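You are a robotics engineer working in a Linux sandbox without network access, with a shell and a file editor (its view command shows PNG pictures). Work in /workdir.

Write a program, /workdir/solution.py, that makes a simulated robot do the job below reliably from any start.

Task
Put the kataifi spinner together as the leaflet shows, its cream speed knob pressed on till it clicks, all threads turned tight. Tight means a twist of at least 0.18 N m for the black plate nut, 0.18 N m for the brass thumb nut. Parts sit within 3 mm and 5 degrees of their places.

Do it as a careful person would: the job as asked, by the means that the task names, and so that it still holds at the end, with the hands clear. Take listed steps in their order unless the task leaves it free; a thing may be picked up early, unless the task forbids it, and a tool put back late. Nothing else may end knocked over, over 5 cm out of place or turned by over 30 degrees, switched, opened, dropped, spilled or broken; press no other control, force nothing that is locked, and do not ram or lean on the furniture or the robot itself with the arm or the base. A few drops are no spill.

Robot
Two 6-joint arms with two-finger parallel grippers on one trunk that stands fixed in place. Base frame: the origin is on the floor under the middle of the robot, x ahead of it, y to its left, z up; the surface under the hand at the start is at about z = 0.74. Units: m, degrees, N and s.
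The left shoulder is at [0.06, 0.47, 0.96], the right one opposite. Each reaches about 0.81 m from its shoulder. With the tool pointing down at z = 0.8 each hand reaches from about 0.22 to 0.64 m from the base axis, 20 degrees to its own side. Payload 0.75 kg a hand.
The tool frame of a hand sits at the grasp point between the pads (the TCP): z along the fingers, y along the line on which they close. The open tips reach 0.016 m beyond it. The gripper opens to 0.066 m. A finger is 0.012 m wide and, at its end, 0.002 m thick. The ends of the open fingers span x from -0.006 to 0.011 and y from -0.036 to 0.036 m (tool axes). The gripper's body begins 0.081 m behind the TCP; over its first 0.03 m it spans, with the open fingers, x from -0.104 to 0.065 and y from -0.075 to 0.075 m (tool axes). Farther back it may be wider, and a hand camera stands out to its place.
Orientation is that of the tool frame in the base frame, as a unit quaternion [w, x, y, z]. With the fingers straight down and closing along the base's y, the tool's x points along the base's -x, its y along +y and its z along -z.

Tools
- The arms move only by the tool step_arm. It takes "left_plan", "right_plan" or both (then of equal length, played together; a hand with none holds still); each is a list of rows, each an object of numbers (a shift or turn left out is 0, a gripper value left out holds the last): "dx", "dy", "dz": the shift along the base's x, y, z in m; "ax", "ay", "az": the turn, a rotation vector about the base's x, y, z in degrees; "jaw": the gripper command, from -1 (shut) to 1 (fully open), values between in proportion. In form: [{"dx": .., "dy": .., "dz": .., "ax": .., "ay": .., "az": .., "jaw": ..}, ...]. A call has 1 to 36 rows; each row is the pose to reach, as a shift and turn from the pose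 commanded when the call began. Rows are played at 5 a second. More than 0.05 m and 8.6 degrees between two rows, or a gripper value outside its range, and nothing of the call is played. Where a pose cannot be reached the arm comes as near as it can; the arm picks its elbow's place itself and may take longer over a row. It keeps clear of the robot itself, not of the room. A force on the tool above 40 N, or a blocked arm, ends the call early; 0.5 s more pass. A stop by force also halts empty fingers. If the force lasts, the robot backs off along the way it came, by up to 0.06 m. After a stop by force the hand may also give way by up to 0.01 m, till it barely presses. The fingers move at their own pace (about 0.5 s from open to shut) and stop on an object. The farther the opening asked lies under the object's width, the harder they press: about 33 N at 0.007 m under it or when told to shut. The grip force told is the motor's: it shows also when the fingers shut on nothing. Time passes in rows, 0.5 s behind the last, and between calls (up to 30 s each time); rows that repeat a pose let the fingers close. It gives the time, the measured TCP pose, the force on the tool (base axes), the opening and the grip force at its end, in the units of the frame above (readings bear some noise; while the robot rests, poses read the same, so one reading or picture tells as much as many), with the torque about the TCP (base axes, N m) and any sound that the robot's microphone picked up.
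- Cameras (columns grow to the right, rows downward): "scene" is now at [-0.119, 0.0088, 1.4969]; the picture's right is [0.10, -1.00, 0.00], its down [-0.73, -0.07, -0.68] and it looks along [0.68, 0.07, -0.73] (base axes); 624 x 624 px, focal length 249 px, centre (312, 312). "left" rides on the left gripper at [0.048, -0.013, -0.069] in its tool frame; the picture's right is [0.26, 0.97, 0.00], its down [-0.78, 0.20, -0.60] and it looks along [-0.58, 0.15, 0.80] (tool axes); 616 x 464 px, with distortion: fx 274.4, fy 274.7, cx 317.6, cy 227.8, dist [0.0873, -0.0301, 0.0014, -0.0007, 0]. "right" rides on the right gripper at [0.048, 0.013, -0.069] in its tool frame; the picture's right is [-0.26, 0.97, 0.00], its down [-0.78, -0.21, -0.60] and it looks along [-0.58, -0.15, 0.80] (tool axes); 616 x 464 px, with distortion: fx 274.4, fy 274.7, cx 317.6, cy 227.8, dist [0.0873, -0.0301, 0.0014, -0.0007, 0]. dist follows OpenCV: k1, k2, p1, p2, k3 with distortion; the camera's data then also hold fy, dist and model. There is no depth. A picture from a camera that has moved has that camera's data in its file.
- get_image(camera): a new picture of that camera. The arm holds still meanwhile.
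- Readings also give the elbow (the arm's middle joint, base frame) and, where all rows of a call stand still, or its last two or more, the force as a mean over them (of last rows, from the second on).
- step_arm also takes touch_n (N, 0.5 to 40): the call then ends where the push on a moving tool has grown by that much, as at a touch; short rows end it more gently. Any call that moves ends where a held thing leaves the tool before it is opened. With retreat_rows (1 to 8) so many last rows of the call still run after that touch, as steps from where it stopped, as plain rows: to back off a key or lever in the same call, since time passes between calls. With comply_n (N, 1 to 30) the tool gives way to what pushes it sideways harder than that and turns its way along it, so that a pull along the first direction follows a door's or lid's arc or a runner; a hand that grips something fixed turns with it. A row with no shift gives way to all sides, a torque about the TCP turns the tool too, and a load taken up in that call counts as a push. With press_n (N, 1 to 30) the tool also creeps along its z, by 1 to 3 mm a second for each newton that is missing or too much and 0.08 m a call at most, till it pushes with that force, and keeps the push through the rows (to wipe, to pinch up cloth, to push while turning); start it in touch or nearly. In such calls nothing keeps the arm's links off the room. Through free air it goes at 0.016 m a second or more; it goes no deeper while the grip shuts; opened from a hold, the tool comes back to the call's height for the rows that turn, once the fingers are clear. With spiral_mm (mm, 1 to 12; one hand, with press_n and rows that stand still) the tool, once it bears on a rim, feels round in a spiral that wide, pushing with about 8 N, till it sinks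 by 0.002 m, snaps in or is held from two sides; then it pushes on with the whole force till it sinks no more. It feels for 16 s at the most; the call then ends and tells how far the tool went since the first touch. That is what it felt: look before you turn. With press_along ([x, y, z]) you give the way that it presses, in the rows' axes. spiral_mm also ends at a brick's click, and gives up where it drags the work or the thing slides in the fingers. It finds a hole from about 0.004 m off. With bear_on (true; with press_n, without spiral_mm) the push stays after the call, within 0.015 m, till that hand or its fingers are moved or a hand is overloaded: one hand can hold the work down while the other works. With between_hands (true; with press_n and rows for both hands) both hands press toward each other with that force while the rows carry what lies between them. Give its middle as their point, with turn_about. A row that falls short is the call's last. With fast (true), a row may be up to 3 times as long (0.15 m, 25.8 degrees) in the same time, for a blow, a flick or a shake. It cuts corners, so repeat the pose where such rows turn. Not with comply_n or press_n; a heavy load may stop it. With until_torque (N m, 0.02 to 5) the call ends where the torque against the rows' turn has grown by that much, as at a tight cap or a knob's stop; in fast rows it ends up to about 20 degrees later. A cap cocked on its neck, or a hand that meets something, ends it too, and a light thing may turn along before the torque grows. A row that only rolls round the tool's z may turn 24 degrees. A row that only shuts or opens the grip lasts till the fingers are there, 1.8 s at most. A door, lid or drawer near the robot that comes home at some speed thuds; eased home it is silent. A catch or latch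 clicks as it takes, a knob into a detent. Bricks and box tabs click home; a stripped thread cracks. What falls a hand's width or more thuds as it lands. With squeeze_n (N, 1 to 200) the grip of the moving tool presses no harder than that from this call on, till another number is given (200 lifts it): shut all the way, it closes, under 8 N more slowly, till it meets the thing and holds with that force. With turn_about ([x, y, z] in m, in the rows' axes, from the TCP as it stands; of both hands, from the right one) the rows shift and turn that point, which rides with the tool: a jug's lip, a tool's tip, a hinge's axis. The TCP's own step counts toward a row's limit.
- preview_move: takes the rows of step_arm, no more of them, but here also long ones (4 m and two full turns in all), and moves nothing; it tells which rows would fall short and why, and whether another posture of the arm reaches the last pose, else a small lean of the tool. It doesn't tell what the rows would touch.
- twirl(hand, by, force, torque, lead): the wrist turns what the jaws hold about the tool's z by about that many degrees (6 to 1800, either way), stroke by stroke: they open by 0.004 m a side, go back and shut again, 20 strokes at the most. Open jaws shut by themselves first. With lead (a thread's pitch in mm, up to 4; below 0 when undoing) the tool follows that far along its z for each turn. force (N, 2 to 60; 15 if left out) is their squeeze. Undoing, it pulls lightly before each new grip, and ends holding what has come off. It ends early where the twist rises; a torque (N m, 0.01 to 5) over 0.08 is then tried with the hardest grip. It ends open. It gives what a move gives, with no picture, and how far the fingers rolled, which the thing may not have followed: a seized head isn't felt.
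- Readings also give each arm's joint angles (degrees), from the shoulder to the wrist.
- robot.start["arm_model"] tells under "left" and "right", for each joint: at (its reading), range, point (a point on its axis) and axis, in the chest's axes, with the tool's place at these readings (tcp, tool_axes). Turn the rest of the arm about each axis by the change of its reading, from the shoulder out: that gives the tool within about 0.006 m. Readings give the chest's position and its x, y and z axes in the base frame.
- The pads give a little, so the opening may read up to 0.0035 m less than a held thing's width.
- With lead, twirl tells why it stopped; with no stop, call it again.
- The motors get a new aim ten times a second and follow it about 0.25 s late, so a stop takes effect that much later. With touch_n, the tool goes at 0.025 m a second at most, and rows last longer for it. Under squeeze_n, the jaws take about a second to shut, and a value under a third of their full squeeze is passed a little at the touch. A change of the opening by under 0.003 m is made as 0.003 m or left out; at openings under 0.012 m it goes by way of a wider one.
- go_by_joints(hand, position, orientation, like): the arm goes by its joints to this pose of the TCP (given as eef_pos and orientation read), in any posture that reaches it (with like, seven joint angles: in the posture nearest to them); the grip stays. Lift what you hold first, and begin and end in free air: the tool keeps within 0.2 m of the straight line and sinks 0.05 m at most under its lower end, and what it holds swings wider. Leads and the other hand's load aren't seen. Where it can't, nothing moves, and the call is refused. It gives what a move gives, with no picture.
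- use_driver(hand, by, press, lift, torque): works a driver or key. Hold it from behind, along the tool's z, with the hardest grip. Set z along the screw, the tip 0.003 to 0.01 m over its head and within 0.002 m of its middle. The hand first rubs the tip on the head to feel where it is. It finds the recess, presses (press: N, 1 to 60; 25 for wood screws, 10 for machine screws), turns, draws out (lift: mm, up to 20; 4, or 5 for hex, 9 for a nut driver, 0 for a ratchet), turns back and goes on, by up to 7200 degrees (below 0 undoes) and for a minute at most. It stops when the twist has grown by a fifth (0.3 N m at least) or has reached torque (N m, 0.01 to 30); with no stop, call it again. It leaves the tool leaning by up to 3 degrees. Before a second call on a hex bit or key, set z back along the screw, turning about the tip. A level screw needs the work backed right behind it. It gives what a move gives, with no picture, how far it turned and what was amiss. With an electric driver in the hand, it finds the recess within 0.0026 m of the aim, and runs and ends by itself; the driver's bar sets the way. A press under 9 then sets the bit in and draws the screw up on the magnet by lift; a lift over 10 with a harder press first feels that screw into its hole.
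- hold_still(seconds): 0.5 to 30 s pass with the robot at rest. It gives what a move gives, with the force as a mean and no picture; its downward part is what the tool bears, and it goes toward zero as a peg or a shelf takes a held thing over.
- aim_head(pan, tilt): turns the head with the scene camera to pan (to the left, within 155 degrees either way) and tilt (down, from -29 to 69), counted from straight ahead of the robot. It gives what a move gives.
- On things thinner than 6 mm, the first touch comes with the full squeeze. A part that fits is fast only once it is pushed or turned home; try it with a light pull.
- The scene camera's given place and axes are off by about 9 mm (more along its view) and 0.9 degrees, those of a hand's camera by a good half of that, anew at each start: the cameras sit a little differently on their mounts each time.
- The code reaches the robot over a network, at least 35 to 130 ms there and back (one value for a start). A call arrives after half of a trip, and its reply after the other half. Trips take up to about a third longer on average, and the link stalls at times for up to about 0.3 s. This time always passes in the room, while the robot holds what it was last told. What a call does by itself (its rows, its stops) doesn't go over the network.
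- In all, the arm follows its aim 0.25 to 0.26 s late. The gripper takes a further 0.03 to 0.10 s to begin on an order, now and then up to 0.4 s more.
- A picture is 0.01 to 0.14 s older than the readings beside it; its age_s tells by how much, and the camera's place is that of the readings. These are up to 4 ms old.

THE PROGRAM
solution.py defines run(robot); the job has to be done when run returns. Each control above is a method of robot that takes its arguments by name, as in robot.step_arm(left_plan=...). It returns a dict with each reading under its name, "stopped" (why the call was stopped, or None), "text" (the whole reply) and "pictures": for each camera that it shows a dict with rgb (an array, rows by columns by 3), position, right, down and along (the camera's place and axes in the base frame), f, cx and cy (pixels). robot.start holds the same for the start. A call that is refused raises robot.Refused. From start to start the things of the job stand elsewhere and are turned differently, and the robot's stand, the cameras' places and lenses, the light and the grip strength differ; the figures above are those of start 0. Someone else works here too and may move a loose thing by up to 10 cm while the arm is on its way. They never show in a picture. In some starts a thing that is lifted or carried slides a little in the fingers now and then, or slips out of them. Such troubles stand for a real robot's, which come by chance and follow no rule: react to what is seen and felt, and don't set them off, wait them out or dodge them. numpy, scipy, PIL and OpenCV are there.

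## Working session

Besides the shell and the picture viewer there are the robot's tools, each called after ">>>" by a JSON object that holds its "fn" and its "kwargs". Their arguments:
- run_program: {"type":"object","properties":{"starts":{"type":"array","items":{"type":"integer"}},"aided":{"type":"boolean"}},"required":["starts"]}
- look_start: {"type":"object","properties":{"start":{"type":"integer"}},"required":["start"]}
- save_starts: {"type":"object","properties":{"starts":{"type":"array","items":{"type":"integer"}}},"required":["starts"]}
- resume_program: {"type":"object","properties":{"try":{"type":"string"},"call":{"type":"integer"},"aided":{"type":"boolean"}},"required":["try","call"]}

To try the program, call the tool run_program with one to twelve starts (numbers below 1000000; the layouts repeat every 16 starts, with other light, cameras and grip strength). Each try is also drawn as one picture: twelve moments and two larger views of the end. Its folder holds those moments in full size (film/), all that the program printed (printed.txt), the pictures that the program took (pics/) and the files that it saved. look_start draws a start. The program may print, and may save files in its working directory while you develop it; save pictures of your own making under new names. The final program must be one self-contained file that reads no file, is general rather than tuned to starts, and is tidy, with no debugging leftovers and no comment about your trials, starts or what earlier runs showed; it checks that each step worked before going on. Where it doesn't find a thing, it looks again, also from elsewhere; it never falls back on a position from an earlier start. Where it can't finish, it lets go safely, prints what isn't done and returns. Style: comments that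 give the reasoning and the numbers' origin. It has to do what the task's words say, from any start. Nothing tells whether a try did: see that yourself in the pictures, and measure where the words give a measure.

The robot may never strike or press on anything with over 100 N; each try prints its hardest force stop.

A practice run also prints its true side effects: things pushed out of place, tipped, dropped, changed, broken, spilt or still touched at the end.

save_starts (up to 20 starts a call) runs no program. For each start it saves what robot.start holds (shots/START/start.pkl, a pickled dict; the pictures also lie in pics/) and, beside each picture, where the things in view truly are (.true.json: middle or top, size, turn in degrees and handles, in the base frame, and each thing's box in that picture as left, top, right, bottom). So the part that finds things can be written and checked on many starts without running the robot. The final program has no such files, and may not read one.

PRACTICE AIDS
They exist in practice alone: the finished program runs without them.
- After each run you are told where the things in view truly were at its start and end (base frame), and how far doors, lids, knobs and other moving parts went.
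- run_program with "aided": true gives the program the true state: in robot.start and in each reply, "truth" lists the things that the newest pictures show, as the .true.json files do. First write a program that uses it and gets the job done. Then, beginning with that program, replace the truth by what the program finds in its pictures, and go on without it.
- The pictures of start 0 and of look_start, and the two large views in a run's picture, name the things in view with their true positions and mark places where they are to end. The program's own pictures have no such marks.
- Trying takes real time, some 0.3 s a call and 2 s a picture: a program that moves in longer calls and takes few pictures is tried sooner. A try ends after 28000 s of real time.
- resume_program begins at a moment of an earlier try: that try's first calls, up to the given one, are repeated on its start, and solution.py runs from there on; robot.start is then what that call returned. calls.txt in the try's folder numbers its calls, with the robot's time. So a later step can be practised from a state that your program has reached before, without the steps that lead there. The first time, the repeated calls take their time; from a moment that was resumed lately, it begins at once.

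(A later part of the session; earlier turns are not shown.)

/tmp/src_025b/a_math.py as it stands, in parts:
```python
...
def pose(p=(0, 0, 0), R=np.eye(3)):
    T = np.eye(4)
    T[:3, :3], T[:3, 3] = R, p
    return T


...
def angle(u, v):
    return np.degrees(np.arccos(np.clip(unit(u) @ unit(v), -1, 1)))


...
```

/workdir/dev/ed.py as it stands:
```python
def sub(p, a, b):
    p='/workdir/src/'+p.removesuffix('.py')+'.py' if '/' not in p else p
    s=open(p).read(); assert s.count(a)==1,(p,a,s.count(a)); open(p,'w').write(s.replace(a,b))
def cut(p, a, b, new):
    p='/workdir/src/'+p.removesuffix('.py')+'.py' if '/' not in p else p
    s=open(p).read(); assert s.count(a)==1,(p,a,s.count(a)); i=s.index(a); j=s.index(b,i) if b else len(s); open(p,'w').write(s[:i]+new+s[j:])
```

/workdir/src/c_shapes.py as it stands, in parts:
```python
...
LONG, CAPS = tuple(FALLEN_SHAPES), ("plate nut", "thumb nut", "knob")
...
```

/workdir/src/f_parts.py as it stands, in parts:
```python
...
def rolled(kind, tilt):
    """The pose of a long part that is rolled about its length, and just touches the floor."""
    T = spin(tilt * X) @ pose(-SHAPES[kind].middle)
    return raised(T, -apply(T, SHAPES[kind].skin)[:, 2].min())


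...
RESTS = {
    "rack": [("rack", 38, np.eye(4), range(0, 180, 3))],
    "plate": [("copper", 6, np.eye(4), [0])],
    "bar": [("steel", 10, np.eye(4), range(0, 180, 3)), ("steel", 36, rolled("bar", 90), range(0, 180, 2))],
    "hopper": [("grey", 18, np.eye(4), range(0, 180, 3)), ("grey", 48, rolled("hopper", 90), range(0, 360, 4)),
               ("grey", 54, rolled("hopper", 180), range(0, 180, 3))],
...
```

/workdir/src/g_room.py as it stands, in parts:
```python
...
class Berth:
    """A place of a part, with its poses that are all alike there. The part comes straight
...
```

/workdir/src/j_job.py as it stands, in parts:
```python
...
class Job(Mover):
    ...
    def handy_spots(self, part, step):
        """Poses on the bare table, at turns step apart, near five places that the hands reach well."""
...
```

```bash
cd /workdir; cat src/j_job.py
```

```text
# ----------------------------------------------------------------------------
# The job
# ----------------------------------------------------------------------------

# The leaflet's steps: the kind of part, its seats in the base's frame, the height at which
# it first meets what it goes on or into, and how far it then stands proud of its seat (mm).
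STEPS = [
    ("hub", [(0, 0, BASE_TOP)], SPINDLE_TOP, 0),
    ("plate", [(0, 0, 64)], SPINDLE_TOP, 0),
    ("plate nut", [(0, 0, 86)], SPINDLE_TOP, 7),
    ("sleeve", [(x, 0, BASE_TOP) for x in POSTS], POST_TOP, 0),
    ("bar", [(0, 0, 112)], POST_TOP, 0),
    ("nozzle", [(x, 0, 122 - NOZZLE_NECK) for x in NOZZLE_HOLES], 122, 0),
    ("hopper", [(0, 0, 122)], POST_TOP, 0),
    ("thumb nut", [(x, 0, 136) for x in POSTS], POST_TOP, 7),
    ("lid", [(0, 0, 172)], 178, 0),
    ("knob", [(*SHAFT, 53)], SHAFT_TOP, 2),
]
PATIENCE = 10  # the failures within one step after which the job is given up
MISHAPS = (Trouble, ValueError)  # the latter from a fit that has nothing to go by
PITCH = 1.25 * MM  # M8
# N m: the 0.18 asked, and room for the joints' friction in the reading. The pads of a weak
# grip slip at about 0.25, so the last strokes, which only confirm the twist, ask for less.
TIGHT, SNUG = 0.3, 0.21
TURN_PLAY = 9  # mm by which the jaws open between strokes
EXTRA_MOVE = 5  # what a second move costs, in the units of strain
Move = collections.namedtuple("Move", "cost hand part targets", defaults=(None,) * 3)


def distance(a, b):
    """The gap between two parts, up to 0.2 m."""
    return min(Obstacles([(p.shape, p.pose)]).clearance(q.pose, q.shape.skin, 0.2, False)[0] for p, q in ((a, b), (b, a)))


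class Job(Mover):
    def open_seats(self, kind, seats, entry, proud):
        taken = [part.berth.seat for part in self.parts if part.kind == kind and part.fitted]
        return [Berth(kind, self.on_base(*seat), (entry - seat[2]) * MM, seat=seat, proud=proud * MM)
                for seat in seats if seat not in taken]

    def bridges(self):
        """Poses in which the plate lies across the gap between the base and the rack."""
        piers = [part for part in self.parts if part.kind in ("base", "rack") or (part.kind == "nozzle" and part.pose[2, 2] > 0.7)]
        points = np.concatenate([apply(part.pose, part.shape.skin) for part in piers])
        for offset in [(x, y) for x in (-0.135, -0.15) for y in (-0.06, -0.03, 0, 0.03, 0.06)]:
            centre = self.base.pose[:2, 3] + offset
            N, d = hull(points[norm(points[:, :2] - centre) < 0.1])
            N, d = N[N[:, 2] > 0.1], d[N[:, 2] > 0.1]
            # It rests on the face of their hull that lies under its middle, if that is so for 12 mm around.
            heights = (d - (centre + 0.012 * circle(8)[:, :2]) @ N[:, :2].T) / N[:, 2]
            k = heights.mean(0).argmin()
            if angle(N[k], Z) < 9 and (heights[:, k] - heights.min(1)).max() < 0.5 * MM:
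                T = pose([*centre, heights[:, k].mean()], turn(np.degrees(np.cross(Z, N[k]))))
                yield from (T @ spin(yaw * Z) for yaw in (0, 30, 60))

    def handy_spots(self, part, step):
        """Poses on the bare table, at turns step apart, near five places that the hands reach well."""
        yaws, places = range(0, 360, step), ((0.4, 0.27), (0.33, 0.1), (0.33, 0), (0.33, -0.1), (0.4, -0.27))
        for margin in (0.045, 0.03, 0.015):
            spots = self.clear_spots(part, yaws, margin)
            if len(spots):
                return np.concatenate([spots[np.argsort(norm(spots[:, :2, 3] - place))[:len(yaws)]] for place in places])
        return spots

    def uprights(self, part):
        """Berths that bring a fallen part upright. A long one is only rolled until it topples that way."""
        if part.kind not in LONG:
            return [Berth(part.kind, T, how="fallen") for T in self.handy_spots(part, 360)]
        tilt = angle(part.pose[:3, 2], Z)
        # It is let go a little above the table, which leaves room for the finger under it.
        rests = [raised(rolled(part.kind, max(tilt - by, 0)), 5 * MM) for by in ((65, 55) if tilt < 160 else (55, 45))]
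        return [Berth(part.kind, T @ rest, how="fallen") for T in self.handy_spots(part, 15) for rest in rests]

    def stands(self, part):
        """Places where a part can be set down to be taken anew, by the other hand if need be."""
        kind, racks = part.kind, [rack.pose for rack in self.loose("rack")]
        if kind == "plate":
            berths = [Berth(kind, T) for T in self.bridges()]
        elif kind == "nozzle":
            berths = [Berth(kind, T) for T in self.handy_spots(part, 45)]
        elif part.fallen and kind != "rack":
            berths = [Berth(kind, T @ RESTS[kind][1][2], how="fallen") for T in self.handy_spots(part, 30) if kind not in LONG]
        else:
            xs = (-50, -25, 0, 25, 50) if HOLDS[kind][2] == 180 else (-72, -36, 0, 36, 72)
            ys = (0, -8, 8) if HOLDS[kind][2] == 180 else (0,)
            places = [rack @ pose(np.array([x, y, RACK_TOP]) * MM) for rack in racks for x in xs for y in ys]
            deck = 70 if any(other.kind == "plate" and other.fitted for other in self.parts) else BASE_TOP
            if not any(other.kind == "bar" and other.fitted for other in self.parts):
                places += [self.on_base(x, y, deck) for x in (-45, 0, 45) for y in (-65, 65)]
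            berths = [Berth(kind, T) for T in places]
        others = self.obstacles(without=part)
        return [berth for berth in berths if others.clearance(raised(berth.pose, 6 * MM), part.shape.skin, table=False)[0] > 4 * MM]

    def direct(self, parts, targets, limit=np.inf):
        """The cheapest single move of one of the parts to one of the targets."""
        best = Move(limit)
        for part in parts if targets else ():
            for hand in self.hands:
                cost = self.plan(hand, part, self.resting(part), targets, best.cost).cost
                if cost < best.cost:
                    best = Move(cost, hand, part, targets)
        return best

    def relay(self, parts, seats, limit):
        """The cheapest move to a stand, counting the move from there to a seat."""
        best = Move(limit)
        for part in parts if limit > EXTRA_MOVE else ():
            for stand in self.stands(part):
                rest = EXTRA_MOVE + min(self.plan(hand, part, stand, seats, best.cost - EXTRA_MOVE).cost for hand in self.hands)
                move = self.direct([part], [stand], best.cost - rest) if rest < best.cost else Move(np.inf)
                if move.part:
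                    best = move._replace(cost=move.cost + rest)
        return best

    def put_aside(self, other, parts):
        """A move that takes a part well away from the given ones: onto the table, or else onto the rack."""
        if any(part.middle[2] > other.top[2] - 0.012 and distance(part, other) < 3 * MM for part in self.parts[1:] if part is not other):
            return Move(np.inf)  # something lies on it
        wanted = Obstacles([(part.shape, pose(k * self.off_the_wall(part)) @ part.pose) for part in parts for k in (0, 1)])
        for margin in (0.06, 0.04, 0.025, 0.01, None):
            if margin:
                spots = self.clear_spots(other, yaw_of(other.pose) + np.r_[-90:91:30, -8, 8], margin)
                berths = [Berth(other.kind, T) for T in spots[self.rng.permutation(len(spots))[:150]]]
            else:
                berths = [stand for stand in self.stands(other) if other.kind != "rack" and stand.pose[2, 3] < TABLE + 0.04]
            berths = [berth for berth in berths if wanted.clearance(berth.pose, other.shape.skin, 0.05, False)[0] > NEAR]
            move = self.direct([other], berths, 12)
            if move.part:
                break
        return move

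    def make_room(self, parts, seats, limit):
        """The cheapest move that takes a loose neighbour out of the way of one of the parts."""
        best, others = Move(limit), [other for other in self.parts[1:] if not other.fitted]
        for other in others if limit > EXTRA_MOVE else ():
            near = [part for part in parts if part is not other and distance(part, other) < NEAR * (1 + self.failures / 2)]
            if near:
                index = self.parts.index(other)
                self.parts.remove(other)
                then = self.direct(near, seats, best.cost - EXTRA_MOVE)
                then = min(then, self.relay(near, seats, then.cost), key=lambda move: move.cost)
                self.parts.insert(index, other)
                # If no one neighbour is to blame, any is taken away, for several may be.
                if then.part or best.cost == np.inf:
                    move = self.put_aside(other, near)
                    if move.part:
                        best = move._replace(cost=min(then.cost, 100) + EXTRA_MOVE)
        return best

    def by_the_shank(self, parts, seats, limit):
        """If there is no other move, one that takes a nozzle by its shank to a clear spot."""
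        for part in parts if limit == np.inf and parts[0].kind == "nozzle" else ():
            if any(distance(part, other) < NEAR for other in self.parts if other is not part):
                move = self.direct([part], [Berth(part.kind, stand.pose, how="shank") for stand in self.stands(part)])
                if move.part:
                    return move
        return Move(limit)

    def choose(self, parts, seats):
        """The best next move toward getting one of the parts onto one of the seats."""
        best = Move(np.inf)
        for way in (self.direct, self.relay, self.make_room, self.by_the_shank):
            move = way(parts, seats, best.cost)
            best = move if move.part else best
        dbg("choose", parts[0].kind, round(best.cost, 1), best.part and (best.hand.name, best.part.kind, "direct" if best.targets is seats else "aside"))
        return best

    def bring(self, parts, seats):
        """Makes that move; if there is none, it frees a part that lies too near the base."""
        usable = [part for part in parts if not part.fallen]
        parts, seats = (usable, seats) if usable else (parts[:1], self.uprights(parts[0]))
        move = self.choose(parts, seats) if seats else Move(np.inf)
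        if move.part:
            self.pick(move.hand, move.part, move.targets)
            self.put(move.hand, move.targets)
            return
        for part in parts:
            if self.off_the_wall(part).any():
                self.shove(part)
                raise Trouble(f"the {part.kind} lay too near the base")
        raise Trouble(f"found no way to move the {parts[0].kind}")

    def widest_stroke(self, hand, nut):
        """The worth of a hand's best stroke about a nut's axis, and the tool's poses along it."""
        poses, costs, _ = (a[np.abs(np.array(LEANS) - 15) <= 35] for a in grips(nut.kind))
        tools = np.array([self.on_base(*nut.berth.seat) @ spin(-a * Z) for a in range(0, 360, 10)])[:, None] @ poses
        q = hand.arm.inverse(tools)
        good = (strain(q) < 3) & (strain(hand.arm.inverse(raised(tools, 0.025))) < np.inf)
        fingers, body = gripper_skin(hand.name, (HOLDS[nut.kind][0] + TURN_PLAY) * MM)
        around = self.obstacles(without=nut)
        if good.any():
            clear = raised(tools[good], 2 * MM)
            good[good] = (around.clearance(clear, body, 0.01) > 6 * MM) & (around.clearance(clear, fingers, 0.005) > 1.5 * MM)
        links = good & np.roll(good, -1, 0) & (np.abs(np.roll(q, -1, 0) - q).max(-1) < 22)
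        best = (-np.inf, None)
        for k, cost in enumerate(costs):
            for first in np.flatnonzero(links[:, k] & ~np.roll(links[:, k], 1)):
                n = min(np.roll(links[:, k], -first).argmin(), 24)
                best = max(best, (n - 3 * cost, np.roll(tools[:, k], -first, 0)[:n + 1]), key=lambda pair: pair[0])
        return best

    def tighten(self, nut):
        """Turns a nut down, stroke by stroke, until two strokes running end at the twist asked."""
        (_, tools), hand = max(((self.widest_stroke(hand, nut), hand) for hand in self.hands), key=lambda x: x[0][0])
        if tools is None or len(tools) < 4:
            raise Trouble(f"cannot get round the {nut.kind}")
        arm, wide = hand.arm, (HOLDS[nut.kind][0] + TURN_PLAY) * MM
        dbg("tighten", nut.kind, hand.name, len(tools) * 10 - 10, "lean", round(angle(tools[0][:3, 2], -Z)))
        height = (nut.pose - self.on_base(*nut.berth.seat))[2, 3]
        arm.set_opening(wide)
        self.travel(hand, arm.inverse(raised(tools[0], height + 0.022)))
        arm.descend(raised(tools[0], height + 1 * MM), 2 * MM)
        # The thread may take a turn to catch.
        turned, stops, due = 0, 0, 360 * (max(height, 0) / PITCH + 1)
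        while stops < 2 and turned < due + 800:
            path = arm.inverse(raised(tools, max(height - PITCH * turned / 360, 0) + 1 * MM))
            if turned or stops:
                back = arm.inverse(raised(tools[done::-1], max(height - PITCH * turned / 360, 0) + 4 * MM))
                arm.follow(back[1::2] if done > 2 else back, 2.4)
                for _ in range(3):
                    arm.step(path[0], learn=False)
                    if norm((arm.tool - tools[0])[:2, 3]) < 2 * MM:
                        break
            start = arm.tool
            arm.set_opening(0)
            if not gripping(arm, HOLDS[nut.kind][0]):
                raise Trouble(f"the {nut.kind} did not come between the fingers")
            # A light push helps the thread to catch within the first turn and a half.
            push = dict(press_n=3, press_along=[0, 0, -1]) if turned < 540 and height > 3 * MM else {}
            if stops or turned > due:
                stopped = arm.follow(path[1:7], 0.5, until_torque=SNUG)
            else:
                stopped = arm.follow(path[1:], until_torque=TIGHT, **push)
            arm.command = None if push else arm.command
            done = norm(path - arm.joints).argmin()
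            dbg("      stroke", turned, done, mmdeg(change(inv(tools[0]) @ start))[:3], arm.opening, arm.reading("torque")[2], bool(stopped))
            arm.set_opening(wide)
            if stopped and "torque" not in stopped:
                raise Trouble(stopped)
            turned, stops = turned + 10 * done, (1 + stops * (done <= 3)) * bool(stopped)
        arm.slide(raised(arm.tool, 0.025))
        if not self.is_down(hand, nut, HOME) or stops < 2:
            raise Trouble(f"the {nut.kind} is not yet down and tight")

    def press_home(self, knob):
        """Presses on the knob's top with the tips of the shut fingers, ever harder until it clicks."""
        tips, body = gripper_skin("left", 0)
        tools = np.array([pose(R=lean_tool(azimuth, lean)) for lean in range(-40, 41, 5) for azimuth in range(0, 360, 15)])
        # The tips touch with their middle, or, if they lean, with their lower edge.
        touch = np.array([[2.8 - 4.9 * np.sign(tool[2, 0].round(3)), 0, 16] for tool in tools]) * MM
        tools[:, :3, 3] = knob.top - np.einsum("kij,kj->ki", tools[:, :3, :3], touch)
        room = self.obstacles(without=knob).clearance(tools, np.r_[tips, body], 0.015)
        costs = np.where(room > 6 * MM, 3 * ramp(room, 0.015, 0.006) + 10 * (1 + tools[:, 2, 2]), np.inf)
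        costs = np.array([costs + strain(hand.arm.inverse(np.array([raised(tools, 0.03), tools]))).max(0) for hand in self.hands])
        if costs.min() == np.inf:
            raise Trouble("cannot get at the knob")
        hand, tool = self.hands[costs.argmin() // len(tools)], tools[costs.argmin() % len(tools)]
        arm = hand.arm
        dbg("press_home", hand.name, round(costs.min(), 1), "lean", round(angle(tool[:3, 2], -Z)), arm.inverse(tool).round())
        arm.set_opening(0)
        self.travel(hand, arm.inverse(raised(tool, 0.03)))
        lead = np.zeros(3)
        for force in (17, 21, 25, 30):  # push fits take 6 to 30 N
            arm.descend(pose(lead + 3 * MM * Z) @ tool, 1.5 * MM)
            arm.press(3)
            dbg("      touch", mmdeg(change(inv(tool) @ arm.tool)), arm.reading("force"))
            arm.press(force, 0.012, firm=True)
            dbg("      press", force, mmdeg(change(inv(tool) @ arm.tool)), arm.reading("force"))
            # Pushed off its middle, the knob jams; so the next push allows for how the tips have crept.
            lead = np.clip(lead - apply(arm.tool, 0.016 * Z) + apply(tool, 0.016 * Z), -5 * MM, 5 * MM) * [1, 1, 0]
            arm.slide(raised(tool, 0.016))
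            if self.clicked():
                break
        if not self.is_down(hand, knob, HOME) or not self.clicked():
            raise Trouble("the knob has not clicked home")

    def clicked(self):
        return "snap" in self.link.heard or "click" in self.link.heard

    def finish(self, part):
        """Sees that a part which was put on its seat is home, and makes it fast if it has to be."""
        hand = self.nearest_hand(part)
        if not self.is_down(hand, part, part.berth.proud + HOME):
            seat, part.berth = part.berth, Berth(part.kind, part.berth.pose, part.berth.entry)
            self.pick(hand, part, [seat])
            self.put(hand, [seat])
            raise Trouble(f"the {part.kind} had not gone home")
        if part.kind.endswith("nut"):
            self.tighten(part)
        if part.kind == "knob":
            self.press_home(part)
        part.fast = True

    def put_back(self):
        """Takes the rack back if it was moved out of the way; tells whether it was."""
        for rack in self.loose("rack"):
            if rack.home is not None:
                if norm((rack.pose - rack.home)[:3, 3]) > 0.02 or abs(yaw_of(inv(rack.home) @ rack.pose)) > 10:
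                    self.bring([rack], [Berth(rack.kind, rack.home)])
                    self.inspect(self.nearest_hand(rack), rack)
                    return True
                rack.home = None
        return False

    def find_seated(self, seats):
        """Looks whether a missing part has slipped out of the fingers onto one of its seats."""
        for berth in seats:
            part = Part(berth.kind, berth.pose)
            if self.missing(part.kind) > 0:
                part.berth = berth
                self.parts.append(part)
                with contextlib.suppress(Trouble):
                    self.is_down(self.nearest_hand(part), part, berth.entry)
        self.lost = []

    def advance(self, kind, *seating):
        """Makes the next move of a step; tells whether there was one to make."""
        unfinished = [part for part in self.parts if part.kind == kind and part.fitted and not part.fast]
        seats = self.open_seats(kind, *seating)
        if self.lost:
            self.search()
        elif seats and not self.loose(kind) and not unfinished:
            self.find_seated(seats)
            self.search(everywhere=True)
            if self.missing(kind) == len(seats):
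                self.failures += 3
                raise Trouble(f"cannot find the {kind}")
        elif unfinished:
            self.finish(unfinished[0])
        elif seats:
            self.bring(self.loose(kind), seats)
        else:
            return self.put_back()
        return True

    def do_step(self, step):
        self.failures, self.link.heard, upset = 0, [], False
        for _ in range(40 + 6 * len(step[1])):
            try:
                if upset:
                    self.recover()
                    upset = False
                if not self.advance(*step):
                    return
                dbg(snap="after " + step[0])
            except MISHAPS as trouble:
                self.failures, upset = self.failures + 1, True
                dbg("TROUBLE", trouble, "" if isinstance(trouble, Trouble) else _tb.format_exc(), snap="trouble")
                if self.failures > PATIENCE:
                    raise
        raise Trouble(f"getting nowhere with the {step[0]}")

    def stand_down(self):
        """Ends with both hands empty and away from the work, and the rack in its place."""
        for _ in range(3):
            with contextlib.suppress(*MISHAPS):
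                self.recover()
                self.search()
                self.put_back()
                for hand in self.hands:
                    self.go(hand, hand.parked)
                return


def run(robot):
    job, steps = Job(robot), list(STEPS)
    try:
        if not job.surveyed:
            job.survey()
            job.search(everywhere=True)
        while steps:
            job.do_step(steps[0])
            steps.pop(0)
        print("Done: the spinner is put together.")
    except MISHAPS as trouble:
        print(f"Not done: {', '.join(step[0] for step in steps)} ({trouble}).")
    if job.surveyed:
        job.stand_down()
```

```bash
cd /workdir/dev; cat t22.py; cat drop.py; cat build.sh; diff <(cat /tmp/src_025b/g_room.py) ../src/g_room.py | head -120
```

```text
# dry run of setting fallen parts upright: t22.py idx...
import sys; A=sys.argv[1:]; sys.argv=sys.argv[:1]
from dry import *
import dry
rng=np.random.default_rng(1)
for n in A:
    job=t3.offline(SURVEYS[int(n)]); job.link=L(); job.link.job=job; job.hands=[Hand(job.link,x) for x in SIDE]; job.lost=[]; out=[]
    for kind,tilt in [('hub',90),('plate nut',90),('plate nut',180),('thumb nut',90),('thumb nut',180),('knob',180),('sleeve',90),('bar',90),('hopper',90),('hopper',180),('lid',137),('lid',180)]:
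        part=job.loose(kind)[0]; keep=part.pose; OUT.clear(); t0=time.time()
        if kind in LONG: part.pose=part.pose@spin(180*rng.integers(2)*Z)@rolled(kind,tilt)
        else: part.pose=part.pose@spin(rng.uniform(0,360)*Z)@(RESTS[kind][1][2] if tilt==90 else pose(2*part.shape.middle)@spin(180*Y))
        try:
            for k in range(5):
                if not part.fallen and part in job.parts: break
                try: job.bring([part],[])
                except Trouble as e: OUT.append(f'<{e}>'); break
                if part not in job.parts:
                    t=angle(part.pose[:3,2],Z); roll=np.degrees(np.arctan2(part.pose[2,1],part.pose[2,2])); nt=0 if t<88 else {'hopper':90,'lid':137}[kind]
                    part.pose=flat(*part.middle[:2],TABLE,yaw_of(part.pose))@rolled(kind,np.sign(roll)*nt); job.parts.append(part); job.lost=[]
        except Exception: OUT.append(traceback.format_exc()[-500:])
        print(n,f'{kind}{tilt}:{" ".join(OUT)}{"!!" if part.fallen else ""}({time.time()-t0:.0f}s)',flush=True); part.pose=keep; part.berth=None
        if part not in job.parts: job.parts.append(part)
        for h in job.hands: h.hold(None)


def dev_run(robot):
    job = Job(robot); job.survey(); job.search(everywhere=True); snap('surveyed')
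    seed = int(job.base.pose[0, 3] * 1e7); rng = np.random.default_rng(seed)
    kinds = ['hopper', 'lid', 'bar', 'hopper', 'bar', 'lid']
    for n, kind in enumerate(kinds):
        try:
            job.failures = 0; job.recover(); move = Move(np.inf)
            for attempt in range(6):
                parts = [p for p in job.loose(kind)]; part = parts[rng.integers(len(parts))]
                if kind in ('nozzle', 'plate') or (n > 2 or attempt > 3):
                    toward = unit((job.base.pose[:3, 3] - part.middle) * [1, 1, 0])
                    berths = [Berth(kind, pose(toward * (norm((job.base.pose[:3, 3] - part.middle)[:2]) - rng.uniform(.17, .24)) + rng.normal(0, .015, 3) * [1, 1, 0] + (TABLE + .09 - part.middle[2]) * Z) @ pose(part.middle) @ spin(rng.normal(0, [5, 5, 40])) @ pose(-part.middle) @ part.pose, rise=.005) for _ in range(3)]; how = 'level'
                else:
                    tilt = rng.uniform(84, 90) if kind in LONG else rng.uniform(60, 125)
                    rest = rolled(kind, tilt) if kind in LONG else raised(spin(tilt * Y) @ pose(-part.shape.middle), .02)
                    berths = [Berth(kind, raised(T @ rest, .058 + .003 * attempt), rise=.005, how='fallen') for T in job.handy_spots(part, 30)[::3]]; how = f'tilt {tilt:.0f}'
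                move = job.direct([part], berths)
                if move.part: break
            if not move.part: print('NO DROP', kind); continue
            job.pick(move.hand, part, berths); job.carry(move.hand, berths)
            move.hand.arm.set_opening(FULL_OPENING); job.lost.append(move.hand.arm.tool[:2, 3]); move.hand.hold(None)
            print('DROPPED', kind, how); snap('dropped ' + kind)
        except MISHAPS as e:
            print('DROP FAILED', kind, e); continue
        upset, t0 = True, job.link.readings['clock']
        for k in range(9):
            try:
                if upset: job.recover(); upset = False
                if job.lost: job.search()
                elif job.missing(kind) > 0:
                    job.search(everywhere=True)
                    if job.missing(kind) > 0: print('RESULT', kind, how, 'NOT FOUND'); break
                else:
                    part = [p for p in job.parts if p.kind == kind][-1]
                    if part.fallen: job.bring([part], [])
                    else:
                        job.inspect(job.nearest_hand(part), part)
                        print('RESULT', kind, how, 'tilt', round(angle(part.pose[:3, 2], Z)), (apply(inv(job.base.pose), part.middle) / MM).round(), truth(part)[:44], 'steps', k, 't', round(job.link.readings['clock'] - t0)); break
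            except MISHAPS as e:
                job.failures += 1; upset = True; dbg('TROUBLE', e, '' if isinstance(e, Trouble) else _tb.format_exc(), snap='trouble')
        else: print('RESULT', kind, how, 'GAVE UP')
#!/bin/bash
# usage: dev/build.sh [extra files]  -> solution.py
cd /workdir; cat src/[a-z]_*.py "$@" > solution.py
162d161
<     "shank": (7.5, 18, 10),  # of a nozzle whose head cannot be got at
172a172,174
> Grips = collections.namedtuple("Grips", "poses costs widths")
> 
> 
174,187c176,203
< def grips(kind):
<     """The tool's possible poses in a part's frame, and what each costs."""
<     _, height, period = HOLDS[kind]
<     leans, best, depth = LEANS, 10, 7
<     if kind in ("nozzle", "shank"):  # taken lying and put upright, so that the lean is shared between both ends
<         leans, best, depth = [k * lean for k in (-1, 1) for lean in range(40, 131, 5)], 60, 3.7
<     if kind == "sleeve":  # which lies, if it has fallen
<         leans = range(-130, 131, 5)
<     # The pads' middle lies 2.8 mm beside the TCP, and their tips 16 mm beyond it.
<     pads = pose(np.array([-2.8, 0, depth - 16]) * MM)
<     azimuths = {90: range(0, 90, 10), 360: (0, 180)}.get(period, [0])
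<     poses = [pose(height * MM * Z, lean_tool(azimuth, lean)) @ pads for lean in leans for azimuth in azimuths]
<     costs = [((abs(lean) - best) / 30) ** 2 + (lean < 0) for lean in leans for _ in azimuths]
<     return np.array(poses), np.array(costs)
---
> def grips(kind, how="usual"):
>     """The tool's possible poses in a part's frame, what each costs, and the part's width (mm) there."""
>     width, height, period = HOLDS[kind]
>     rows = []
> 
>     def add(frame, width, leans, best=10, depth=7, extra=0):
>         # The pads' middle lies 2.8 mm beside the TCP, and depth short of the tips, which are 16 mm beyond it.
>         pads = pose(np.array([-2.8, 0, depth - 16]) * MM)
>         for lean, cost in zip(leans, ((np.abs(leans) - best) / 30) ** 2 + np.less(leans, 0) + extra):
>             rows.append((frame @ pose(R=lean_tool(0, lean)) @ pads, cost, width))
> 
>     if how == "fallen" and kind in LONG:  # by any of its four sides
>         sizes = {"bar": (40, 10), "hopper": (52, 56), "lid": (52, 10)}[kind]
>         for k in range(4):
>             side = pose(sizes[1] / 2 * MM * Z) @ spin(90 * k * X) @ pose(max(sizes[1 - k % 2] / 2 - 7, 0) * MM * Z)
>             add(side, sizes[k % 2], range(-50, 51, 10), depth=5)
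>     elif how == "fallen":  # by its middle, from all round
>         add(pose(SHAPES[kind].middle), width, range(-175, 181, 5), 90, 4)
>     elif kind == "nozzle":  # taken lying and put upright, so that the lean is shared between both ends
>         width, height = (7.5, 18) if how == "shank" else (width, height)
>         add(pose(height * MM * Z), width, [k * lean for k in (-1, 1) for lean in range(40, 131, 5)], 60, 3.7)
>     elif kind == "lid":  # the camera cannot tell a slide along the lid from a low place, so its ends are taken then
>         add(pose(height * MM * Z), width, LEANS, extra=6 * ramp(np.array(LEANS), 30, 50))
>         add(pose(height * MM * Z) @ spin(90 * Z), 42, LEANS, extra=1)
>     else:
>         for azimuth in {90: range(0, 90, 10), 360: (0, 180)}.get(period, [0]):
>             add(pose(height * MM * Z) @ spin(azimuth * Z), width, LEANS)
>     return Grips(*map(np.array, zip(*rows)))
201c217
<     stands proud of its place until it is turned or pressed home."""
---
>     stands proud of its place until it is turned or pressed home; how names the grips for it."""
203,204c219,220
<     def __init__(self, kind, T, entry, rise=0, seat=None, proud=0):
<         self.kind, self.pose, self.entry, self.seat, self.proud = kind, T, entry, seat, proud
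---
>     def __init__(self, kind, T, entry=0, rise=0, seat=None, proud=0, how="usual"):
>         self.kind, self.pose, self.entry, self.seat, self.proud, self.how = kind, T, entry, seat, proud, how
208,209c224,226
<         if abs(T[2, 2]) < 0.7:  # beside a wall, a lying part can be taken from a little to one side
<             turns = np.add.outer([0, 180], [0, -9, 9, -18, 18]).ravel()
---
>         lies = abs(T[2, 2]) < 0.7 and HOLDS[kind][2] <= 90
>         if lies:  # beside a wall, a lying part can be taken from a little to one side
>             turns = np.add.outer([0, 180], [0, -9, 9, -18, 18]).ravel() + np.degrees(np.arctan(T[2, 1] / T[2, 0]))
211a229,231
>         if lies and kind in ("hub", "sleeve"):  # whose two ends are alike
>             self.poses = np.r_[self.poses, self.poses @ pose(2 * SHAPES[kind].middle) @ spin(180 * Y)]
>             self.costs = np.tile(self.costs, 2)
216a237,241
> def standoff(tool):
>     """Where the hand comes down, and goes up: with one finger under the other, that is a little way back."""
>     return tool @ pose(-0.025 * Z * (abs(tool[2, 1]) > 0.35))
> 
> 
221c246
<     def __init__(self, hand, berths, poses, obstacles, plays, slack=0):
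---
>     def __init__(self, hand, berths, poses, widths, obstacles, plays, slack=0):
223c248
<         self.hand, self.obstacles, self.plays, self.early = hand, obstacles, plays, slack * MM / 2
---
>         self.hand, self.widths, self.obstacles, self.plays, self.early = hand, widths, obstacles, plays, slack * MM / 2
230c255,257
<         self.cost[self.tools[..., 2, 2] > 0.01] = np.inf
---
>         body = gripper_skin(hand.name, 0)[1]
>         lowest = (self.tools[..., 2, :3] @ body[ConvexHull(body).vertices].T).min(-1) + self.tools[..., 2, 3]
>         self.cost[(self.tools[..., 2, 2] > 0.01) | (lowest + self.early < TABLE + 4 * MM)] = np.inf
236c263
<         tools = raised(berth.moves @ self.tools[i, k], self.early)
---
>         tools = raised(np.r_[berth.moves[:1] @ self.tools[i, k], berth.moves @ standoff(self.tools[i, k])], self.early)
238c265
<             opening = min((HOLDS[berth.kind][0] + play) * MM, FULL_OPENING)
---
>             opening = min((self.widths[k] + play) * MM, FULL_OPENING)
```

```bash
cd /workdir/dev; export OMP_NUM_THREADS=1; cat dry.py; sed -e "s/for kind,tilt in \[.*\]:/for kind,tilt in [('bar',90),('bar',90),('lid',180),('lid',180)]:/" t22.py > t23.py; ./build.sh dev/dbg.py; time python t23.py 7 3
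```

```text
"""kinematic dry run of the whole job on the surveyed layouts: dry.py [-v] index..."""
import S as _S, traceback
from S import *
import t3
G=vars(_S); VERB='-v' in sys.argv; OUT=[]
def dbg(*a,**k):
    if a and VERB and not str(a[0]).startswith('  '): print(*a)
    if a and a[0] in('TROUBLE',): OUT.append(f'<{a[1]} {a[2][-400:]}>')
    if a and a[0]=='pick': OUT.append(a[1][:2]+a[2][0].upper())
    if a and a[0]=='press_home': OUT.append(f'press:{a[1]}{a[2]}/{a[4]}')
    if a and a[0] in('shove','tighten'): OUT.append(f'{a[0]}:{a[2][0].upper()}{a[3]:g}')
G['dbg']=dbg; G['truth']=lambda p:''
class F:
    def __init__(s,guess,*a): s.pose,s.share,s.count,s.total=guess,.9,50,55
G["shows_bore"]=lambda p,v:p.fallen; F.worth=0; G["Fit"]=F; G['best_fit']=lambda g,*a:F(g[len(g)//2]); G['fit_part']=lambda part,*a,**k:F(part.pose); G['square_turn']=lambda p,v:yaw_of(p.pose)
Arm.aim_for=lambda s,q,way:q
class V: index=0
def look(s,picture=None):
    v=V(); v.tool=s.arm.tool; v.camera=v.tool@s.mount; return v
Eye.look=look
class L:
    def __init__(s): s.q={h:PARKED*(MIRROR if h=='right' else 1)*1. for h in SIDE}; s.o={h:.066 for h in SIDE}; s.g={h:0 for h in SIDE}; s.t=0; s.strokes=0; s.upd(); s.job=None
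    def upd(s):
        r={}
        for h in SIDE:
            T=forward(h,s.q[h]); g=SIDE[h]; r[h+'_eef_pos']=T[:3,3]; r[h+'_orientation']=np.roll(Rotation.from_matrix(T[:3,:3]).as_quat(),1)
            r[h+'_joint angles']=np.insert(s.q[h]*[-g,1,1,-g,1,-g],2,0); r[h+'_opening']=s.o[h]; r[h+'_grip_force']=s.g[h]; r[h+'_force']=r[h+'_torque']=[0,0,0]
        s.readings=r
    def goto(s,h,T):
        q=inverse(h,T); assert not np.isnan(q).any(),'unreachable'; s.q[h]=q
    def call(s,name,**k):
        text,stop='',None; s.t+=.8
        if name=='go_by_joints': s.goto(k['hand'],pose(k['position'],Rotation.from_quat(np.roll(k['orientation'],-1)).as_matrix()))
        for hand in s.job.hands:
            h=hand.name
            if h+'_plan' not in k: continue
            C=P=forward(h,s.q[h]); rows=k[h+'_plan']; m=3 if k.get('fast') else 1; assert 1<=len(rows)<=36
            if 'until_torque' in k:
                s.strokes+=1
                if s.strokes>3: rows,stop=rows[:1],'the torque grew'
                if s.strokes>5: s.strokes=0
            for r in rows:
                T=pose(C[:3,3]+[r.get(x,0) for x in('dx','dy','dz')],turn([r.get(x,0) for x in('ax','ay','az')])@C[:3,:3]); s.t+=.2
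                assert norm((T-P)[:3,3])<=.05*m and norm(turn_vector(T[:3,:3]@P[:3,:3].T))<=8.6*m,'long row'; P=T; s.goto(h,T)
                if 'jaw' in r:
                    s.o[h]=(r['jaw']+1)/2*FULL_OPENING; s.g[h]=0
                    if r['jaw']==-1:
                        s.g[h]=30; s.o[h]=s.width*MM-.001 if min(norm(p.middle-T[:3,3]) for p in s.job.parts[1:])<.05 and s.width else 0
            if 'press_n' in k and 'until_torque' not in k:
                if hand.held: s.goto(h,raised(T,-min(.08,(T@hand.in_hand-s.job.aim)[2,3]))); s.t+=4
                else: s.heard=['snap']
        s.upd(); return dict(s.readings,stopped=stop,text=text)
_plan=Mover.plan; _tight=Job.tighten; _ph=Job.press_home; L.width=0
def plan(s,*a):
    p=_plan(s,*a); s.link.width=p.width or s.link.width; return p
def tight(s,nut): s.link.width=HOLDS[nut.kind][0]; return _tight(s,nut)
def ph(s,k): s.link.width=0; return _ph(s,k)
Mover.plan,Job.tighten,Job.press_home=plan,tight,ph
_lower=Mover.lower
def lower(s,hand,berth,place): s.aim=raised(place,berth.proud); return _lower(s,hand,berth,place)
Mover.lower=lower
_shove=Mover.shove
def shove(s,part):
    _shove(s,part); part.pose=pose(s.off_the_wall(part))@part.pose; s.parts.append(part); s.lost=[]
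Mover.shove=shove; L.last=0
Mover.search=lambda s,**k:None; G['_tb']=traceback
src=open('dbg.py').read(); exec(src[src.index('def restore'):src.index('def snap(')],G)
def job_at(run,call):
    D=pickle.load(open(f'/workdir/runs/{run}/log.pkl','rb')); st=[s for s in D['snaps'] if s[0]<=call][-1][2]
    job=Job.__new__(Job); job.link=L(); job.link.job=job; job.hands=[Hand(job.link,x) for x in SIDE]; job.rng=np.random.default_rng(0); G['restore'](job,st)
    job.hands=[Hand(job.link,x) for x in SIDE]; job.lost=[]; job.failures=0; return job
for n in [a for a in sys.argv[1:] if a!='-v' and __name__=='__main__']:
    if ':' in n: r=n; job=job_at(n.split(':')[0],int(n.split(':')[1]))
    else: r=SURVEYS[int(n)]; job=t3.offline(r); job.link=L(); job.link.job=job; job.hands=[Hand(job.link,x) for x in SIDE]; job.lost=[]
    OUT.clear(); t0=time.time()
    try:
        for step in [st for st in STEPS if job.loose(st[0]) or any(p.kind==st[0] and not p.fast for p in job.parts)]:
            have=sum(p.kind==step[0] for p in job.parts); job.do_step((step[0],step[1] if have==len(step[1]) else step[1][:have])+step[2:]); OUT.append('|')
        job.stand_down()
    except Exception: OUT.append(traceback.format_exc()[-700:])
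    print(n,r[9:],' '.join(OUT),f'sim {job.link.t:.0f} cpu {time.time()-t0:.0f}',flush=True)
7 bar90:thR <found no way to move the bar>!!(19s)
7 bar90:baR(6s)
7 lid180:liR <found no way to move the lid>!!(10s)
7 lid180:liR <found no way to move the lid>!!(11s)
3 bar90:baR(6s)
3 bar90:baR(6s)
3 lid180:liR liR(8s)
3 lid180:liR liR(8s)
real	1m16.239s
user	1m8.741s
sys	0m7.422s
```

```bash
cd /workdir/dev; export OMP_NUM_THREADS=1; python - <<'E'
from ed import *
sub('j_job','''            berths = [Berth(kind, T @ RESTS[kind][1][2], how="fallen") for T in self.handy_spots(part, 30) if kind not in LONG]
''','''            rest = rolled(kind, angle(part.pose[:3, 2], Z)) if kind in LONG else RESTS[kind][1][2]
            berths = [Berth(kind, T @ rest, how="fallen") for T in self.handy_spots(part, 45)]
''')
E
./build.sh dev/dbg.py; sed -i -e "s/for kind,tilt in \[.*\]:/for kind,tilt in [('bar',90),('lid',180),('hub',90)]:/" t23.py; time python t23.py 7; cat ../src/f_parts.py | sed -n 1,110p
```

```text
7 bar90:baR Traceback (most recent call last):
  File "/workdir/dev/t23.py", line 18, in <module>
    t=angle(part.pose[:3,2],Z); roll=np.degrees(np.arctan2(part.pose[2,1],part.pose[2,2])); nt=0 if t<88 else {'hopper':90,'lid':137}[kind]
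                                                                                                              ~~~~~~~~~~~~~~~~~~~~~~~^^^^^^
KeyError: 'bar'
!!(18s)
7 lid180:<something near the lid has been moved>!!(5s)
7 hub90:<something near the hub has been moved>!!(2s)


# ----------------------------------------------------------------------------
# Finding the parts. Pictures are laid over one another as a plan of the table,
# in which a part's colour and outline suggest places; its edges then confirm them.
# ----------------------------------------------------------------------------

CELL = 2.5 * MM
LYING_NOZZLE = pose([-0.024, 0, 0.0022], turn(82 * Y))  # it rests on its tip and its head's rim


def lying(radius, height):
    """The pose of a cylinder on its side."""
    return pose([-height / 2 * MM, 0, radius * MM], turn(90 * Y))


def rolled(kind, tilt):
    """The pose of a long part that is rolled about its length, and just touches the floor."""
    T = spin(tilt * X) @ pose(-SHAPES[kind].middle)
    return raised(T, -apply(T, SHAPES[kind].skin)[:, 2].min())


# For each kind: the colour and the height (mm) of what shows from above, its pose at rest, and
# the turns (degrees) at which that looks different. The first is how it is laid out; the others
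# are how it may come to rest after a fall.
RESTS = {
    "rack": [("rack", 38, np.eye(4), range(0, 180, 3))],
    "plate": [("copper", 6, np.eye(4), [0])],
    "bar": [("steel", 10, np.eye(4), range(0, 180, 3)), ("steel", 36, rolled("bar", 90), range(0, 180, 2))],
    "hopper": [("grey", 18, np.eye(4), range(0, 180, 3)), ("grey", 48, rolled("hopper", 90), range(0, 360, 4)),
               ("grey", 54, rolled("hopper", 180), range(0, 180, 3))],
    "lid": [("teal", 10, np.eye(4), range(0, 180, 4)), ("teal", 20, rolled("lid", 137), range(0, 360, 4)),
            ("teal", 26, rolled("lid", 180), range(0, 180, 4))],
    "hub": [("black", 12, np.eye(4), [0]), ("black", 32, lying(22, 14), range(0, 180, 15))],
    "plate nut": [("black", 13, np.eye(4), [0]), ("black", 22, lying(14.8, 17.7), range(0, 180, 20))],
    "knob": [("cream", 18, np.eye(4), [0]), ("cream", 24, lying(15.7, 20), range(0, 180, 20))],
    "sleeve": [("steel", 62, np.eye(4), [0]), ("steel", 18, lying(11, 62), range(0, 180, 10))],
    "thumb nut": [("brass", 14, np.eye(4), [0]), ("brass", 20, lying(13.3, 23.2), range(0, 180, 20))],
    "nozzle": [("brass", 6, LYING_NOZZLE, range(0, 360, 12))],
}
COUNTS = {"sleeve": 2, "thumb nut": 2, "nozzle": 6}
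# The score that a find needs: pale and thin things score low, and much else is as grey as a sleeve.
SURE = {"hopper": 0.22, "nozzle": 0.24, "sleeve": 0.4}


class Part:
    def __init__(self, kind, T):
        self.kind, self.pose = kind, T
        self.berth = None  # where it was put
        self.fast = False  # whether it is seen home, and tight if it has to be
        self.home = None  # where it has to go back to

    @property
    def fallen(self):
        """Whether it has to be set upright before it can be fitted."""
        return self.kind != "nozzle" and self.pose[2, 2] < 0.8

    @property
    def shape(self):
        return FALLEN_SHAPES[self.kind] if self.kind in LONG and self.fallen else SHAPES[self.kind]

    @property
    def fitted(self):
        return self.berth is not None and self.berth.seat is not None

    @property
    def middle(self):
        return apply(self.pose, self.shape.middle)

    @property
    def top(self):
        return apply(self.pose, self.shape.skin[:, 2].max() * Z)

    @property
    def solids(self):
        return placed(self.shape.solids, self.pose)


def resting_spread(part, shift, rotation):
    """A part's covariance from deviations along and about the room's axes."""
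    carry = carry_over(inv(part.pose) @ pose(part.middle))
    return carry @ spread_of(shift, rotation) @ carry.T


def levelled(T, rest):
    """The pose rest, shifted and turned on its level surface so as to come nearest to T."""
    return pose([*T[:2, 3], rest[2, 3]], turn(yaw_of(T @ inv(rest)) * Z) @ rest[:3, :3])


def sharpness(view, points, camera=None):
    """How well a view, or one like it from this camera, shows the points from above."""
    camera = view.camera if camera is None else camera
    U = apply(inv(camera), points)
    steepness = np.maximum(camera[2, 3] - points[..., 2], 0) / norm(U)
    return steepness**4 / norm(U) ** 2 * view.free(view.pixels(U)) * (norm(U[..., :2]) < 1.5 * U[..., 2])


def plan_view(views, colour, xs, ys, z):
    """How like this colour each cell at height z is, and whether any view shows it."""
    cells = np.stack(np.meshgrid(xs, ys, [z], indexing="ij"), -1)[:, :, 0]
    total, weights = np.zeros((2, len(xs), len(ys)), np.float32)
    for view in views:
        weight, pixels = sharpness(view, cells), view.pixels(apply(inv(view.camera), cells))
        total += weight * view.likeness(colour, view.sample(view.image, pixels))
        weights += weight
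    return total / (weights + 1e-6), (weights > 0.2).astype(np.float32)


def colour_at(views, colour, point, half):
    """How like this colour a level square around point is."""
real	0m25.585s
user	0m23.981s
sys	0m1.576s
```

```bash
cd /workdir/dev; export OMP_NUM_THREADS=1; sed -i "s/nt=0 if t<88 else {'hopper':90,'lid':137}\[kind\]/nt=0 if t<88 else {'hopper':90,'lid':137,'bar':90}[kind]/" t22.py t23.py; time python t23.py 7; cd ..; dev/build.sh dev/dbg.py; tail -5 solution.py
```

```text
7 bar90:baR baR(22s)
7 lid180:liR <found no way to move the lid>!!(13s)
7 hub90:huL huL(2s)
    B = inv(flat(*b['centre'][:2], TABLE, yb)); want = apply(inv(job.base.pose), part.middle)
    c = [o for o in ts[0] if KIND.get(o['name']) == part.kind]
    if not c: return 'T?'
    o = min(c, key=lambda o: norm(apply(B, o['centre']) - want)); p = apply(B, o['centre']) / MM
    return f"TRUE({p[0]:.0f},{p[1]:.0f},{p[2] - o['size'][2] / MM / 2:.1f}) tilt {o.get('tilt')} yaw {wrap(o['yaw'] - yb):.0f} base {b['centre'][:2]},{b['yaw']}"
real	0m39.204s
user	0m37.101s
sys	0m2.092s
```

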